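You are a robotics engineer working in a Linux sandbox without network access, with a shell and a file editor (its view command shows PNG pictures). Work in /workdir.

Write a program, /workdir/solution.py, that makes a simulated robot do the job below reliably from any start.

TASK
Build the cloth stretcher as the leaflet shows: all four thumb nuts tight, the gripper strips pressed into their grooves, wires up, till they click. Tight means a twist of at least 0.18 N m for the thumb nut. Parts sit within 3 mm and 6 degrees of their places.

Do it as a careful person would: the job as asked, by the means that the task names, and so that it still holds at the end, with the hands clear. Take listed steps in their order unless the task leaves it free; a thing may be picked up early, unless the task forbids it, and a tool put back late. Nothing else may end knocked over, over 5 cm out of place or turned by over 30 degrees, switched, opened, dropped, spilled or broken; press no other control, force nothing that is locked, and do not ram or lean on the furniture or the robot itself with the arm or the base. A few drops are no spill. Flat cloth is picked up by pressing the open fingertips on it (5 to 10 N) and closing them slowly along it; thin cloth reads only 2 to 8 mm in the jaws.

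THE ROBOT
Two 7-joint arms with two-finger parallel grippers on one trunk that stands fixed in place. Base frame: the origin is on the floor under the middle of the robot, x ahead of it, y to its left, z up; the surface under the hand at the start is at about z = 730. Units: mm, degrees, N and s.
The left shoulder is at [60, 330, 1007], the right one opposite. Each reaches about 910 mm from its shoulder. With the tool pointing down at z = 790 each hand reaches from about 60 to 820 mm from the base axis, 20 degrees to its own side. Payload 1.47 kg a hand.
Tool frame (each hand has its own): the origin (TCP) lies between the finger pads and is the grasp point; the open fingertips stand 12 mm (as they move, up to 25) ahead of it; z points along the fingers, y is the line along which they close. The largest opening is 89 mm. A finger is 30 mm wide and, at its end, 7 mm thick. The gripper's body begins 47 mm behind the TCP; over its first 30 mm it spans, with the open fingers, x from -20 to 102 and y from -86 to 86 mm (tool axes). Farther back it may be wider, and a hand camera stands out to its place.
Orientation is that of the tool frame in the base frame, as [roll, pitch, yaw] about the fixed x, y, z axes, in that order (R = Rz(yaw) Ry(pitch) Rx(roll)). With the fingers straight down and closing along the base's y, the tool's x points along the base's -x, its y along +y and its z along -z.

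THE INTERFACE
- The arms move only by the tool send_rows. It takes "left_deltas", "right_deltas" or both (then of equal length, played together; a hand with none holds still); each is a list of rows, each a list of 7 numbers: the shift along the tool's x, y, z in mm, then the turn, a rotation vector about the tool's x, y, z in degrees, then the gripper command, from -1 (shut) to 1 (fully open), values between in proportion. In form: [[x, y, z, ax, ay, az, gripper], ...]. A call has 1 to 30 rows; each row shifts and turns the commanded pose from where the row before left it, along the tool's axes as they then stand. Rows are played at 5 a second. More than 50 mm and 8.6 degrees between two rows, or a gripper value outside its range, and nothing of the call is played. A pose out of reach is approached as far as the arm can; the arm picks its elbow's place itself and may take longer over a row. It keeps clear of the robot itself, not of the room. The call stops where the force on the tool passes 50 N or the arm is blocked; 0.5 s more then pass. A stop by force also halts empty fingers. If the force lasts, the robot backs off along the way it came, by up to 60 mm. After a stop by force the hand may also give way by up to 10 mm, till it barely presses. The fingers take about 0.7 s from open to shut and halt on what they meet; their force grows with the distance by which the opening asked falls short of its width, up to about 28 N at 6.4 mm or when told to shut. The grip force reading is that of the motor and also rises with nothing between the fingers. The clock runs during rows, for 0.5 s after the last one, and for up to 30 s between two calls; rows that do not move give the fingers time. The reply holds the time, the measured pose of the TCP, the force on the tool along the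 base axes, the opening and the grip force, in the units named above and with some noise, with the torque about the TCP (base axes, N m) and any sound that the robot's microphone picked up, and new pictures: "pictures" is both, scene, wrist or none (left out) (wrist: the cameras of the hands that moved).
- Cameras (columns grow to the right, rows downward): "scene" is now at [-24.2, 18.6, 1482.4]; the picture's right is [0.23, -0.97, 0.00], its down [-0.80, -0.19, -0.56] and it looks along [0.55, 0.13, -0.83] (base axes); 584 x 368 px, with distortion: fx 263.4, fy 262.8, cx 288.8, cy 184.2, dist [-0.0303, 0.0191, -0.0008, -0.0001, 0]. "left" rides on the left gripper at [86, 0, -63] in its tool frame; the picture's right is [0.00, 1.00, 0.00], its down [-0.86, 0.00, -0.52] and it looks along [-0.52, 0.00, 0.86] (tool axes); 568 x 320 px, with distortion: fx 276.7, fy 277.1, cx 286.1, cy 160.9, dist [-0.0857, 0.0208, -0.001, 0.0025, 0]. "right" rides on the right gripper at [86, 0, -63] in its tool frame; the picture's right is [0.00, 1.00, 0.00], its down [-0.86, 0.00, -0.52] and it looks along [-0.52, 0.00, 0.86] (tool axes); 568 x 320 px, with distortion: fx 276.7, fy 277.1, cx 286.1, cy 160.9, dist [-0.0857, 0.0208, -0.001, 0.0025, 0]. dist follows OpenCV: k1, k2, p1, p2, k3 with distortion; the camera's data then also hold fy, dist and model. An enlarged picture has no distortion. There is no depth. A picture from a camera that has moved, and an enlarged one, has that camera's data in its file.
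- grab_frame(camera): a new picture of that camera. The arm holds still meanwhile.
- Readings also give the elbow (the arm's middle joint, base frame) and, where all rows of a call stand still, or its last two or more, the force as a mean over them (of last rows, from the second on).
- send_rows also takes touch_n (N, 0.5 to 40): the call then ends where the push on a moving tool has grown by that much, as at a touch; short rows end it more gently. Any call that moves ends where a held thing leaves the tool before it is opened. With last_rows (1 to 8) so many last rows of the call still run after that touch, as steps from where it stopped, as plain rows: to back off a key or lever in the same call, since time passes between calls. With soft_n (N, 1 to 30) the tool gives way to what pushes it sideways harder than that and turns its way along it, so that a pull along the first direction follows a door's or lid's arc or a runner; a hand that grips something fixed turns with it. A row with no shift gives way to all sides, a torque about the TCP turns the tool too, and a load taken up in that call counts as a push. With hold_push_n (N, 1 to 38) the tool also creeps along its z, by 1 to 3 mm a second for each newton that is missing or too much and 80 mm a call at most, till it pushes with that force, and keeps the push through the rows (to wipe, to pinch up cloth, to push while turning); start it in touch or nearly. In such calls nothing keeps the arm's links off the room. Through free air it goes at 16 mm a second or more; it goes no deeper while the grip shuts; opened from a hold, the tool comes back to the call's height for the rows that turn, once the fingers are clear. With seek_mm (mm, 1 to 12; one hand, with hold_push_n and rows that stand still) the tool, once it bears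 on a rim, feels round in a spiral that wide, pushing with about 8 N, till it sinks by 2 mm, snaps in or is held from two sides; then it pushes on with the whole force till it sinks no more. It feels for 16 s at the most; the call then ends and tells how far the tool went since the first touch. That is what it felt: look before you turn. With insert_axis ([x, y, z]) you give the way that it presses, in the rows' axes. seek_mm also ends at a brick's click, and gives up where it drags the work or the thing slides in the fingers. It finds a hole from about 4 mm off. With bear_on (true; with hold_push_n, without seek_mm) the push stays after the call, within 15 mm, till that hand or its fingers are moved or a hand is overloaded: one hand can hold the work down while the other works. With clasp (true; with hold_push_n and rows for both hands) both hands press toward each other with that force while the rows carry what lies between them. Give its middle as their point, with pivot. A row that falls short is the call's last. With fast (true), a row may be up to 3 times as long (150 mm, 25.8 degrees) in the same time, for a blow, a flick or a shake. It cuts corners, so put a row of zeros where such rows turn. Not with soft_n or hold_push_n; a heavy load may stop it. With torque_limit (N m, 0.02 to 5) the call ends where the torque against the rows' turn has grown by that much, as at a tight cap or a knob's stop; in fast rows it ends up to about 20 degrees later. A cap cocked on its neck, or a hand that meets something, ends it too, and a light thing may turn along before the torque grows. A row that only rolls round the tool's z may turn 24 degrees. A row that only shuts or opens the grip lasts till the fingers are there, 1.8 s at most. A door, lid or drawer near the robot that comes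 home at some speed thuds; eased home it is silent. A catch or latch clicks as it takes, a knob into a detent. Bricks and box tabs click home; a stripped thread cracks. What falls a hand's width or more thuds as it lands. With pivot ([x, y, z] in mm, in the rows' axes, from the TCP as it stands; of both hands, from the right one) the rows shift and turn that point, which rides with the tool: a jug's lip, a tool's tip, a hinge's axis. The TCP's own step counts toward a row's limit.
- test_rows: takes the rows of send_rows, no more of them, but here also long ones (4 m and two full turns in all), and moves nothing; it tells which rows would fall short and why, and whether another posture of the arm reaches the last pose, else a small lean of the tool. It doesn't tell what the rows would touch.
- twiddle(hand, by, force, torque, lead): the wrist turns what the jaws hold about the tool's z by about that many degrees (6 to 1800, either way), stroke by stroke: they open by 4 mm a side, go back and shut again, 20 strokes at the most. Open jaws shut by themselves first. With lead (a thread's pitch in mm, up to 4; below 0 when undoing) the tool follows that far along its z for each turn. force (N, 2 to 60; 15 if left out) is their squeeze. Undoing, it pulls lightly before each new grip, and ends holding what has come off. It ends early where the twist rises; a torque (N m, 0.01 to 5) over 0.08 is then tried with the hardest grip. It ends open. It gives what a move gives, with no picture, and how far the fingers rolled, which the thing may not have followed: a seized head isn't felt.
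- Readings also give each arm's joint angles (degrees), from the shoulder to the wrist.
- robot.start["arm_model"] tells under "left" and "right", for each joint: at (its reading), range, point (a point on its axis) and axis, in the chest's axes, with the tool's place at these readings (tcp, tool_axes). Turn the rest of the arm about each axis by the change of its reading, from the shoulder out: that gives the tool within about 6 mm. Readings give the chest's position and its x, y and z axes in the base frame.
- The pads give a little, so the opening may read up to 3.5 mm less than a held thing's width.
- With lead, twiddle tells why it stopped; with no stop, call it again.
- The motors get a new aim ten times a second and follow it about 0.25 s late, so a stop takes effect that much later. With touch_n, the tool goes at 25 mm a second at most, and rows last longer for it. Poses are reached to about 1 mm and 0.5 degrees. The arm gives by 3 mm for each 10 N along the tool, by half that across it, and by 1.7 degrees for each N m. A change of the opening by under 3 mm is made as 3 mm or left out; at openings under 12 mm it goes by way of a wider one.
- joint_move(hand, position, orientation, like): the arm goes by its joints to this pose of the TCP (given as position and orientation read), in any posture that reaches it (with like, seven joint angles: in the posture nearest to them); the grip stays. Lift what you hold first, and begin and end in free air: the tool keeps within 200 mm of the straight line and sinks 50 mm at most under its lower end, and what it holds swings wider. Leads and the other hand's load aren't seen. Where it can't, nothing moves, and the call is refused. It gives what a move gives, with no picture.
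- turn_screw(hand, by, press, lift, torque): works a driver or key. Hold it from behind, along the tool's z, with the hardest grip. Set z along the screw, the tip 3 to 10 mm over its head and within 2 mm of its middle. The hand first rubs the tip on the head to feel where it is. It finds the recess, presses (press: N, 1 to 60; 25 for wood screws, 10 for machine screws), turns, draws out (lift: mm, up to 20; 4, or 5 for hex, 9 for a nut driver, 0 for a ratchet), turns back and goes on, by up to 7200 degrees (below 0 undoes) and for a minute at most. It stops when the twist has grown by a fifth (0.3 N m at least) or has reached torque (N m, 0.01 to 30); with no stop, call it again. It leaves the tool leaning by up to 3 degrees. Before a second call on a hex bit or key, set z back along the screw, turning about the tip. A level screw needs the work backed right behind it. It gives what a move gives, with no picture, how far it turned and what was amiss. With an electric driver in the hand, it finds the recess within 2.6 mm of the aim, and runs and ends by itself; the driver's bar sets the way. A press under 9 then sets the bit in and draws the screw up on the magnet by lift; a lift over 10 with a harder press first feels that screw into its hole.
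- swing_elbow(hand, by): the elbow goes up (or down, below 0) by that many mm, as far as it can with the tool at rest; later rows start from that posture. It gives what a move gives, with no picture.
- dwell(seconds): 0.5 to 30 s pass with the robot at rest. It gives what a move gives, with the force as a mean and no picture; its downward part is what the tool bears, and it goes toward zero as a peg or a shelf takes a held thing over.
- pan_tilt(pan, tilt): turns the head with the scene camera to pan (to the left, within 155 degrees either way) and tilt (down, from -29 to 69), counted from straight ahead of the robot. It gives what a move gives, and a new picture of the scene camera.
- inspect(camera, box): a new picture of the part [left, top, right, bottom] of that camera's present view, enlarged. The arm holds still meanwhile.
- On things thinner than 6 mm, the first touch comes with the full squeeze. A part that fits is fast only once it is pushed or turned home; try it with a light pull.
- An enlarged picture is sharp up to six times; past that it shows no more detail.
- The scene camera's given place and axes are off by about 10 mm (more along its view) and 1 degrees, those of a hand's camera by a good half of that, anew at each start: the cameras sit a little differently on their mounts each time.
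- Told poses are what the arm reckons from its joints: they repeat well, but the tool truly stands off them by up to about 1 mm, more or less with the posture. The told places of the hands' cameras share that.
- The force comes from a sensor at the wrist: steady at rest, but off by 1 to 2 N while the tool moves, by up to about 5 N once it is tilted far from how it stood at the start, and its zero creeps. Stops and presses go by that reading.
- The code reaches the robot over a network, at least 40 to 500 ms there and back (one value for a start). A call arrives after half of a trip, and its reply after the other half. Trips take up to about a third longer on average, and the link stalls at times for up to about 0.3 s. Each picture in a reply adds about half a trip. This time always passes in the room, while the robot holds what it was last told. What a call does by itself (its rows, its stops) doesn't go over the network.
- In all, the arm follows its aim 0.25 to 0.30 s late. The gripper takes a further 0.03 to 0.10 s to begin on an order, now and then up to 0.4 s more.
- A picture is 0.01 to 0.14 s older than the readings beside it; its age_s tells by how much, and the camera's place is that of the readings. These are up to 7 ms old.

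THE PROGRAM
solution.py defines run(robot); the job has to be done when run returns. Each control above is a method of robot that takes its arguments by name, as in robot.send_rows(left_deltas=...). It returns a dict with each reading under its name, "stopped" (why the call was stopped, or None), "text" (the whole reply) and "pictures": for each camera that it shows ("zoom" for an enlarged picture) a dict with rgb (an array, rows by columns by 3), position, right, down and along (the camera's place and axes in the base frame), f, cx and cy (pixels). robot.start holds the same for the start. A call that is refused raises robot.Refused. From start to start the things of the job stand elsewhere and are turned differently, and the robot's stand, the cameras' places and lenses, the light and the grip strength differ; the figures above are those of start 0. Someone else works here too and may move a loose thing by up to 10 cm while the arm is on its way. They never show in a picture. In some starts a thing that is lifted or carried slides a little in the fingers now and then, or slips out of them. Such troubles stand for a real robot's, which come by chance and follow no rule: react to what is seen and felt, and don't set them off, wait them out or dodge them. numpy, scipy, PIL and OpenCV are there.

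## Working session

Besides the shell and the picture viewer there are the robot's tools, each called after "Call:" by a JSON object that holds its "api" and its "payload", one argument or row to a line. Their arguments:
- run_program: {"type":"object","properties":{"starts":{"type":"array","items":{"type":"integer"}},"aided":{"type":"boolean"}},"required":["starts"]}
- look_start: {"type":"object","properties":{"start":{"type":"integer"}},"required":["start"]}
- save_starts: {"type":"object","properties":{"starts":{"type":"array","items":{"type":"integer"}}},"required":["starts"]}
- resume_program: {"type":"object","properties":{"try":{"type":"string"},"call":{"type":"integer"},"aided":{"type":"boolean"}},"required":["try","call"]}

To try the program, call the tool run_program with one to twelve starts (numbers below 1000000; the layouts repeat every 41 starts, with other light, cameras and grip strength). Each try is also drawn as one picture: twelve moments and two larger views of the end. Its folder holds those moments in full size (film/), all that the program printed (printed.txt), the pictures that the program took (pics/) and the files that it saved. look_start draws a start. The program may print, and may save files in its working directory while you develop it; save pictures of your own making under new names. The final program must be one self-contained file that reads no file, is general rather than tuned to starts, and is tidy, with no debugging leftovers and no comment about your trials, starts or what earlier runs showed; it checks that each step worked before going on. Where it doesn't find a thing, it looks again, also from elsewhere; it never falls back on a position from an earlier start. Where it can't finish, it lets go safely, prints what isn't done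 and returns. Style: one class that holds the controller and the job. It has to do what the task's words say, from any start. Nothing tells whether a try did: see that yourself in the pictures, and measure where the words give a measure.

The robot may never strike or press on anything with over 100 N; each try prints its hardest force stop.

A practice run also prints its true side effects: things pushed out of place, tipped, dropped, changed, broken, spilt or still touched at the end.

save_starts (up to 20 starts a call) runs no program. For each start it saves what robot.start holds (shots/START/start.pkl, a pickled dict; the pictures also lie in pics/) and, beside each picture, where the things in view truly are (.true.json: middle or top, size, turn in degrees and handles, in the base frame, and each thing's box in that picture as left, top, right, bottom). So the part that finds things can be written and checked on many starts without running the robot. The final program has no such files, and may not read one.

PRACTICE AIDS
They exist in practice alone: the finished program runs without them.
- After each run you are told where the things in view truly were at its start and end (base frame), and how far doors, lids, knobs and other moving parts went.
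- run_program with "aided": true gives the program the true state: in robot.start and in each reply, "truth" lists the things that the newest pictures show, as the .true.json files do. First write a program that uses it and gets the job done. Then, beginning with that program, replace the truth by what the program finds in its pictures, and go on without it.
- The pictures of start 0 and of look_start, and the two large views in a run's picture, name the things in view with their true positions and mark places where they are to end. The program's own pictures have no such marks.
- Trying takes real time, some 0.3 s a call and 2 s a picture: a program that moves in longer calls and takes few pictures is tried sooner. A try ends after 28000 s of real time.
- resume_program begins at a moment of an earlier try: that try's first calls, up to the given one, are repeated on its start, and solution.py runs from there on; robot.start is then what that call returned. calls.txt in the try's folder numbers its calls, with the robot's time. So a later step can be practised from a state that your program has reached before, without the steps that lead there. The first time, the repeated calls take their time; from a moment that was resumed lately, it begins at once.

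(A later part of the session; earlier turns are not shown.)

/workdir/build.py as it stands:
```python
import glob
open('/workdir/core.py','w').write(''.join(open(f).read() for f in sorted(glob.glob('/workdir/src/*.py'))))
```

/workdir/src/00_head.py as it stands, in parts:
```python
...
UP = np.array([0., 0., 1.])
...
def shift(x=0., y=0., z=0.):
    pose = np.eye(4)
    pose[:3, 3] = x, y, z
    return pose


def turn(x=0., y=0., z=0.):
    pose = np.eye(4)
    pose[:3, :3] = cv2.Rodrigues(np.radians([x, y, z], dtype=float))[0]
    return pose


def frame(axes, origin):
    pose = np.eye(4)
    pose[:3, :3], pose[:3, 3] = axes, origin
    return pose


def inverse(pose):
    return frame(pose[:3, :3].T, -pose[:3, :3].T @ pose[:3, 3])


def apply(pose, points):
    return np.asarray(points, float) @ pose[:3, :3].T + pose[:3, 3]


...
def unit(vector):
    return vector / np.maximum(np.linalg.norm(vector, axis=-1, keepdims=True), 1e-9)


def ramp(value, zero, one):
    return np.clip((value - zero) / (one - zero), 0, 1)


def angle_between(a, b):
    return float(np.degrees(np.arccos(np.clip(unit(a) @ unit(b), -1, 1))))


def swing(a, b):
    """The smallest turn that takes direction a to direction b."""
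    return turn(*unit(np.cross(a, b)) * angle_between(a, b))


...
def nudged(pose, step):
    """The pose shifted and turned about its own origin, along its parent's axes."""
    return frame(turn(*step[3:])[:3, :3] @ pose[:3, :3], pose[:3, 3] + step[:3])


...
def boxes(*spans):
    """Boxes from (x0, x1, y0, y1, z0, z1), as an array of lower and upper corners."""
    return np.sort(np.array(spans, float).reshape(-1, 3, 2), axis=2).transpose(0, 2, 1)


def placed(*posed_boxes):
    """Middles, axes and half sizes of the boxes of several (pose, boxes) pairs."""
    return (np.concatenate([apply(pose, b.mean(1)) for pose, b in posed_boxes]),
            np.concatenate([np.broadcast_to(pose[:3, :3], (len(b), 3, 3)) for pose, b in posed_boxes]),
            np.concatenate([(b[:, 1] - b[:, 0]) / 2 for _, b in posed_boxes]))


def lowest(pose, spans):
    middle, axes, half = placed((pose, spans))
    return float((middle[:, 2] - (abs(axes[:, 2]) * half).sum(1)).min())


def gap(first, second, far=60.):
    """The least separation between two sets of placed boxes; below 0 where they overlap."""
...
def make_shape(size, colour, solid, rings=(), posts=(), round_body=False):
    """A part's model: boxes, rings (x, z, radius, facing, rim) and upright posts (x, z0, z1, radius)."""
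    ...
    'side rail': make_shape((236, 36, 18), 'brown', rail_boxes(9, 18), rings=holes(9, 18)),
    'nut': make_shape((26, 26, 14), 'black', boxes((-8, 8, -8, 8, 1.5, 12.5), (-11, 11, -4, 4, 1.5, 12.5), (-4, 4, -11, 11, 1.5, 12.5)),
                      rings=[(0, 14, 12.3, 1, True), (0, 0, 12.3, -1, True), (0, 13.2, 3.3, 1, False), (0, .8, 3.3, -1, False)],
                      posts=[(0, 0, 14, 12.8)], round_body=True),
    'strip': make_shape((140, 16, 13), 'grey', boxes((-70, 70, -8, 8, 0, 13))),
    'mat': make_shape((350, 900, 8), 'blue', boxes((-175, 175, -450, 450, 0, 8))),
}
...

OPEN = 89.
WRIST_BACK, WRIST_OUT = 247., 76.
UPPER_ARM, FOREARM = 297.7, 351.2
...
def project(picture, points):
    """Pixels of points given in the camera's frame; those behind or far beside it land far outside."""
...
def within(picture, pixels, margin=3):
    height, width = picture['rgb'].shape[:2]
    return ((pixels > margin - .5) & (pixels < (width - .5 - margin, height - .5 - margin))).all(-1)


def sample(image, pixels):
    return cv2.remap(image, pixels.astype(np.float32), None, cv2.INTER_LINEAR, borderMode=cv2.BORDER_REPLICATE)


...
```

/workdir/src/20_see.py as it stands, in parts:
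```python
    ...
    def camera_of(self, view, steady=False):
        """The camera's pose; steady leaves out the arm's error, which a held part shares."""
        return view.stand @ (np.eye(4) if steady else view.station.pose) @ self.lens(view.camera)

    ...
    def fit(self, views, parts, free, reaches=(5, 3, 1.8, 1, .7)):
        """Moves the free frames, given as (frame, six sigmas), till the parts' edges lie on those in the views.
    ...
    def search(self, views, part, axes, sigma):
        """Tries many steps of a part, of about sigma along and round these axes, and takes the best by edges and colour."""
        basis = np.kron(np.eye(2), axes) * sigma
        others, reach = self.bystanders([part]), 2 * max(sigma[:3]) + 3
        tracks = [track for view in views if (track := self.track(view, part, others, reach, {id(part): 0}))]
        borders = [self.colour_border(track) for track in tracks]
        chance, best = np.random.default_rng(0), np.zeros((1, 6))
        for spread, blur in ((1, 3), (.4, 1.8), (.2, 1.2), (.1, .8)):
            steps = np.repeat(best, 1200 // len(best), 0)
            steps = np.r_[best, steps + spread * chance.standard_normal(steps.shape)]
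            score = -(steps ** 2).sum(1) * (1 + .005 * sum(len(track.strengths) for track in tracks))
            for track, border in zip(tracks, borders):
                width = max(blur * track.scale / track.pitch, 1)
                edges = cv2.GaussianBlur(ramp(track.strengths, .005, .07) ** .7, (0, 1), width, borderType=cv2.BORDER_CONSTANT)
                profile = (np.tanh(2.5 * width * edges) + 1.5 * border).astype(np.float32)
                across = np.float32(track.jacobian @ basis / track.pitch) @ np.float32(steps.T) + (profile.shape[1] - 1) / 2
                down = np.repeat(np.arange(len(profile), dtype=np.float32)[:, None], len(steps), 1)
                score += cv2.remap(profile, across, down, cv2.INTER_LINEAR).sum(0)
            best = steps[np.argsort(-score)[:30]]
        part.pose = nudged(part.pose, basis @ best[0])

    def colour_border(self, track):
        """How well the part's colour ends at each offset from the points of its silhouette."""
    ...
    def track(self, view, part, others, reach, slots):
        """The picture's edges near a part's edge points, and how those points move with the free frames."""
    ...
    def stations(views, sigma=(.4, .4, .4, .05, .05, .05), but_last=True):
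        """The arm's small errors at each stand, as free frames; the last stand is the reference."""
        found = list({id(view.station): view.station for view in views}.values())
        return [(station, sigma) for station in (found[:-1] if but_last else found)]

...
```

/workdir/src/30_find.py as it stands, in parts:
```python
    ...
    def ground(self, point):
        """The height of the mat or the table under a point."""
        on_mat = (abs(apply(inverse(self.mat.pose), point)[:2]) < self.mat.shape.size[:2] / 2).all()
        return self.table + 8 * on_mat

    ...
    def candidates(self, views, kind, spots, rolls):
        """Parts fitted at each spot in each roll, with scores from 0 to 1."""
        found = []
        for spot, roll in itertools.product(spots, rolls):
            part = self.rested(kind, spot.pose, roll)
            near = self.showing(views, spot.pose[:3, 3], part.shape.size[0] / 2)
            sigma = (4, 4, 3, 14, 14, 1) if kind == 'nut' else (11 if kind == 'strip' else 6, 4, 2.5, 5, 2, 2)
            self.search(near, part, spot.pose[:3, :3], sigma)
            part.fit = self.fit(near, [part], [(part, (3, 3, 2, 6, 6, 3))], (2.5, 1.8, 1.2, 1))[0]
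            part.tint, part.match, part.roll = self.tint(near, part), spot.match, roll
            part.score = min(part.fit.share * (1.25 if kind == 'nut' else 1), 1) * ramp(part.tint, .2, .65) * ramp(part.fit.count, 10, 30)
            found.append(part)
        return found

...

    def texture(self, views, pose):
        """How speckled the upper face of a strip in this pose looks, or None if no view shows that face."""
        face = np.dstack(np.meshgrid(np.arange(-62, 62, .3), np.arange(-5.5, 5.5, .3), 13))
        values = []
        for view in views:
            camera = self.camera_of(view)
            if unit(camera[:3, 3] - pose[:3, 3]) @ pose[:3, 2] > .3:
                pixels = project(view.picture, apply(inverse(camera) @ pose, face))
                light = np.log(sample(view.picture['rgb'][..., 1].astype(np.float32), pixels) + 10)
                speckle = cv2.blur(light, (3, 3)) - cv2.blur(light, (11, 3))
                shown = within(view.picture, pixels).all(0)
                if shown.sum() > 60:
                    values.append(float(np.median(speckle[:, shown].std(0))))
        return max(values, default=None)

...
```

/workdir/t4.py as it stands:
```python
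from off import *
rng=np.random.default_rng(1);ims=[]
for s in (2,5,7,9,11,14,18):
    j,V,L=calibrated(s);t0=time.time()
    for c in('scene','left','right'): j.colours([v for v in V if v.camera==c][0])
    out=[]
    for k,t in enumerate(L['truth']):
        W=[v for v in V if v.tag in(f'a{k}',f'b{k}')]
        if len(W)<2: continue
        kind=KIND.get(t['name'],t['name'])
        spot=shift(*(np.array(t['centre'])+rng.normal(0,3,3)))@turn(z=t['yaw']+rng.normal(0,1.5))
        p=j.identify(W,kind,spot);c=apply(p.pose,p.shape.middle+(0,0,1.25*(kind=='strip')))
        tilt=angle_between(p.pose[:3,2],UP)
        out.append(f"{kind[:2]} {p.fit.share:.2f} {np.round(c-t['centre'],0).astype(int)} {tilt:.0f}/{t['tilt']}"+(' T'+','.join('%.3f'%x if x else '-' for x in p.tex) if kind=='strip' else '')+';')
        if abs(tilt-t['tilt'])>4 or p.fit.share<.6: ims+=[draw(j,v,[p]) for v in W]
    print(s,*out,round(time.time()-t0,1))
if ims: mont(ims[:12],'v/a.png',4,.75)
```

View /workdir/v/a.png

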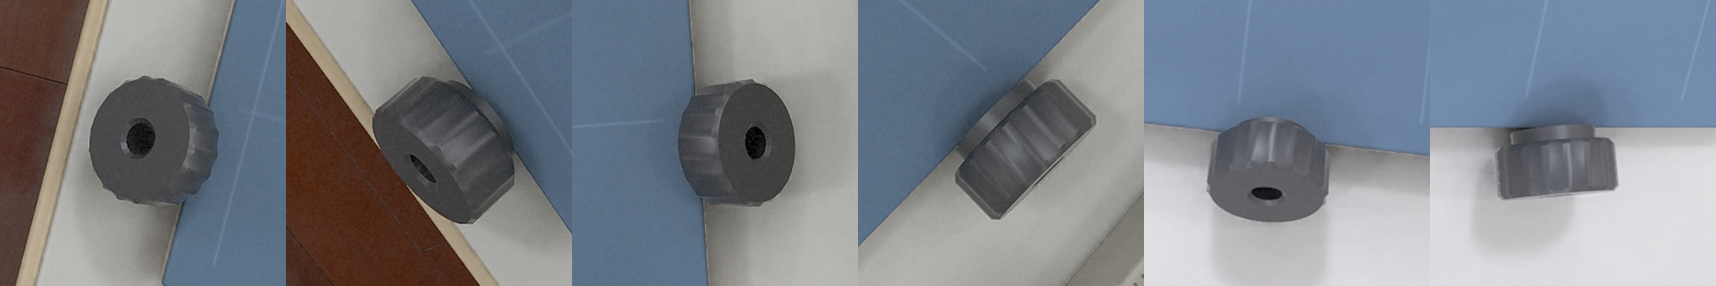

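```bash
cd /workdir; python - <<'E'
s=open('src/00_head.py').read()
a=s.index("    'nut': make_shape");b=s.index("    'strip': make_shape")
s=s[:a]+"""    'nut': make_shape((26, 26, 14), 'black', boxes(
        (-8.3, 8.3, -8.3, 8.3, 4, 13), (-11, 11, -4.5, 4.5, 4, 13), (-4.5, 4.5, -11, 11, 4, 13), (-6, 6, -6, 6, 1, 4)),
        rings=[(0, 13.8, 12.3, 1, True), (0, 3.3, 12.3, -1, True), (0, 0, 9.2, -1, True), (0, 13.2, 3.3, 1, False), (0, .8, 3.3, -1, False)],
        posts=[(0, 3, 14, 12.8)], round_body=True),
"""+s[b:]
open('src/00_head.py','w').write(s)
s=open('src/20_see.py').read()
s=s.replace("""        part.pose = nudged(part.pose, basis @ best[0])
""","""        part.pose = nudged(part.pose, basis @ best[0])
        return score.max() / max(1, sum(len(track.strengths) for track in tracks))
""")
open('src/20_see.py','w').write(s)
s=open('src/30_find.py').read()
s=s.replace("            self.search(near, part, spot.pose[:3, :3], sigma)","            part.sq=self.search(near, part, spot.pose[:3, :3], sigma)")
a=s.index("    def texture(")
s=s[:a]+'''    def speckle(self, views, part, roll):
        """How speckled one long face of a strip looks, or None if no view shows that face."""
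        pose = part.pose @ shift(*part.shape.middle) @ turn(x=roll)
        face = np.dstack(np.meshgrid(np.arange(-62, 62, .3), np.arange(-4.5, 4.5, .3), 8 if roll % 180 else 6.5))
        values = []
        for view in views:
            camera = self.camera_of(view)
            if unit(camera[:3, 3] - pose[:3, 3]) @ pose[:3, 2] > .35:
                pixels = project(view.picture, apply(inverse(camera) @ pose, face))
                light = np.log(sample(view.picture['rgb'][..., 1].astype(np.float32), pixels) + 10)
                shown = within(view.picture, pixels).all(0)
                if shown.sum() > 60:
                    values.append(float(np.median((cv2.blur(light, (3, 3)) - cv2.blur(light, (11, 3)))[:, shown].std(1))))
        return max(values, default=None)

    def level(self, part):
        """Lays a nearly level part flat if it cannot be leaning on the mat's edge; tells whether it did."""
        middle, axis = apply(part.pose, part.shape.middle), abs(part.pose[2, :3]).argmax()
        up = part.pose[:3, axis] * np.sign(part.pose[2, axis])
        clear = gap(placed((part.pose, part.shape.bulk)), placed((self.mat.pose, self.mat.shape.solid))) > 1
        if angle_between(up, UP) > 14 or not (clear or self.ground(middle) > self.table) or (part.kind == 'nut' and axis != 2):
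            return False
        pose = shift(*middle) @ swing(up, UP) @ shift(*-middle) @ part.pose
        drop = lowest(pose, part.shape.bulk) - self.ground(middle)
        if abs(drop) < 5:
            part.pose = shift(z=-drop) @ pose
        return abs(drop) < 5

    def identify(self, views, kind, spot):
        """The part at a spot, in the rest pose that fits the views best."""
        if kind == 'nut':
            poses = [(0, 0), (0, 180), *itertools.product(range(0, 360, 90), (28, 55)), *itertools.product(range(0, 360, 30), [90])]
            spot = frame(self.mat.pose[:3, :3], spot[:3, 3])
        else:
            poses = [(0, roll) for roll in ((0, 25, -25, 90) if kind == 'strip' else (0, 25, -25, 90, -90, 180))]
        found = []
        for yaw, roll in poses:
            part = self.candidates(views, kind, [Record(pose=spot @ turn(z=yaw), match=1)], [roll])[0]
            part.rank = (part.fit.share + part.sq / 2) * ramp(part.tint, .2, .5)
            if kind == 'strip':
                upper, left, lower, right = (self.speckle(views, part, face) for face in (0, 90, 180, 270))
                part.tex=upper,left,lower,right
                if (lower or 0) > WIRY or (upper is not None and upper < WIRY):
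                    part.pose = part.pose @ shift(z=part.shape.size[2]) @ turn(x=180)
                part.rank -= .3 * (max(left or 0, right or 0) > WIRY) + .1 * (part.pose[2, 2] < -.5)
            found.append(part)
        part = max(found, key=lambda part: part.rank)
        part.ranks=sorted([(round(float(p.rank),2),round(angle_between(p.pose[:3,2],UP))) for p in found])[::-1]
        sigma = (2, 2, .7, .05, .05, 2) if self.level(part) else (2, 2, 2, 4, 4, 2)
        part.fit = self.fit(views, [part], [(part, sigma), *self.stations(views)], (1.5, 1, .7, .7))[0]
        return part
'''
open('src/30_find.py','w').write(s)
s=open('src/00_head.py').read().replace("OPEN = 89.\n","WIRY = .016\nOPEN = 89.\n");open('src/00_head.py','w').write(s)
s=open('t4.py').read().replace("+';')","+' d%.2f;'%(p.ranks[0][0]-max([r for r,a in p.ranks if abs(a-p.ranks[0][1])>35]+[0])))");open('t4.py','w').write(s)
E
python build.py; python t4.py | sed 's/ 0\./ ./g;s/\[ /[/g;s/  / /g;s/0\.0/.0/g'
```

```text
2 br .98 [-1 0 -1] 0/0 d0.38; cr .92 [-1 0 0] 4/4 d0.10; cr 1.00 [-1 0 0] 0/0 d0.36; si .94 [-1 0 -1] 0/0 d0.46; nu .91 [-1 0 0] 16/17 d0.39; nu .89 [-1 -1 0] 0/0 d0.29; nu .83 [0 -1 0] 0/0 d0.43; nu .74 [-1 0 0] 0/0 d0.34; st .91 [-2 0 0] 0/0 T.096,.006,-,- d0.52; st .84 [-1 0 0] 0/0 T.097,.005,-,- d0.38; st .87 [-2 -1 0] 0/0 T.092,.039,-,- d0.20; st .75 [-2 -1 0] 19/21 T.034,-,-,- d0.33; 4.1
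5 br .72 [-1 1 -1] 0/0 d0.25; cr .81 [-1 2 -1] 5/4 d.09; cr .81 [-1 0 -1] 0/0 d0.20; si .75 [-1 0 -1] 0/0 d0.33; nu .88 [0 -1 0] 4/0 d0.31; nu .92 [0 -2 -1] 0/0 d0.26; nu .73 [-1 -2 -1] 0/0 d0.38; nu .80 [-1 -1 -1] 0/0 d0.41; st .75 [-1 -2 -1] 0/0 T.097,-,-,.052 d0.14; st .79 [0 -1 -1] 0/0 T.096,-,-,.007 d0.28; st .89 [-1 -1 -1] 0/0 T.092,-,-,.004 d0.37; st .67 [-1 -4 -1] 0/0 T0.108,.008,-,- d0.32; 4.0
7 br .93 [-1 1 0] 0/0 d0.40; cr .99 [-1 -1 0] 3/3 d0.16; cr .98 [-1 -1 0] 0/0 d0.45; si .79 [-1 -2 1] 25/25 d0.26; nu .91 [-1 0 1] 36/35 d0.40; nu .95 [-1 0 0] 0/0 d0.32; nu .92 [-1 0 1] 34/33 d0.24; nu .70 [-1 -1 -2] 54/47 d0.14; st .78 [-1 0 0] 0/0 T.077,-,-,.050 d0.34; st .82 [0 0 0] 0/0 T0.115,-,-,.010 d0.39; st .97 [-2 0 0] 0/0 T0.103,-,-,.008 d0.53; st .96 [-1 1 -1] 0/0 T0.127,.010,-,- d0.48; 4.3
9 br .81 [-1 1 -1] 0/0 d0.34; cr .96 [1 -2 -2] 3/3 d0.31; cr .83 [0 -1 0] 0/0 d0.31; si .73 [0 0 -1] 0/0 d0.27; nu .87 [0 -1 -1] 0/0 d0.30; nu .83 [0 -1 0] 0/0 d0.40; nu .79 [0 -1 -1] 0/0 d0.23; nu .89 [0 -1 -1] 0/0 d0.22; st .70 [-1 -2 -1] 0/0 T.060,-,-,.044 d0.21; st .84 [0 -2 -1] 0/0 T.064,.009,-,- d0.60; st .85 [0 -1 -1] 0/0 T.057,-,-,.004 d0.56; st .68 [-2 0 -1] 90/90 T-,-,.009,.005 d0.24; 4.4
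11 br .99 [-2 1 0] 0/0 d0.32; cr 1.00 [-1 0 0] 0/0 d0.34; si .99 [-2 -1 0] 0/0 d0.45; si .98 [-1 0 0] 0/0 d0.43; nu .95 [0 0 1] 2/0 d0.38; nu .92 [0 0 1] 0/0 d0.30; nu .94 [-1 0 0] 0/0 d0.37; nu .90 [-1 0 0] 0/0 d0.29; st .73 [0 0 0] 0/0 T.063,-,-,.038 d0.32; st .76 [0 0 0] 0/0 T.083,-,-,.009 d0.60; st .90 [-2 -1 0] 90/90 T-,-,.009,.005 d0.38; st .87 [-1 0 0] 0/0 T.088,-,-,.007 d0.49; 4.3
14 br .98 [1 0 0] 0/0 d0.39; cr .98 [1 0 0] 0/0 d0.45; cr 1.00 [1 0 0] 0/0 d0.45; si .96 [1 0 -1] 0/0 d0.68; nu .92 [2 -1 1] 0/0 d0.42; nu .86 [1 -1 1] 0/0 d0.26; nu .87 [1 -1 0] 0/0 d0.27; nu .77 [1 -1 1] 0/0 d0.40; st .78 [1 -1 0] 0/0 T.074,-,-,.037 d0.22; st .91 [1 -1 0] 0/0 T.083,-,-,.008 d0.40; st .89 [1 0 0] 0/0 T.079,.008,-,- d0.44; st .90 [0 -1 0] 23/20 T0.132,.005,-,- d0.59; 4.2
18 br .98 [0 1 -1] 0/0 d0.38; cr .85 [0 -1 0] 3/3 d0.14; cr .96 [-1 0 -1] 0/0 d0.39; si .91 [-2 0 -1] 0/0 d0.45; si .82 [-1 0 -1] 0/0 d0.27; nu .92 [-1 -1 -1] 60/58 d0.48; nu .71 [-1 0 -1] 0/0 d0.26; nu .93 [-2 0 -1] 0/0 d0.33; nu .72 [-1 0 -1] 0/0 d0.34; st .68 [-2 0 -1] 0/0 T.058,-,-,.032 d0.19; st .86 [-1 -1 -1] 0/0 T.097,-,-,.006 d0.41; st .79 [-2 0 -1] 0/0 T.091,.005,-,- d0.39; st .80 [-3 0 -1] 0/0 T.095,.006,-,- d0.48; 4.4
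```

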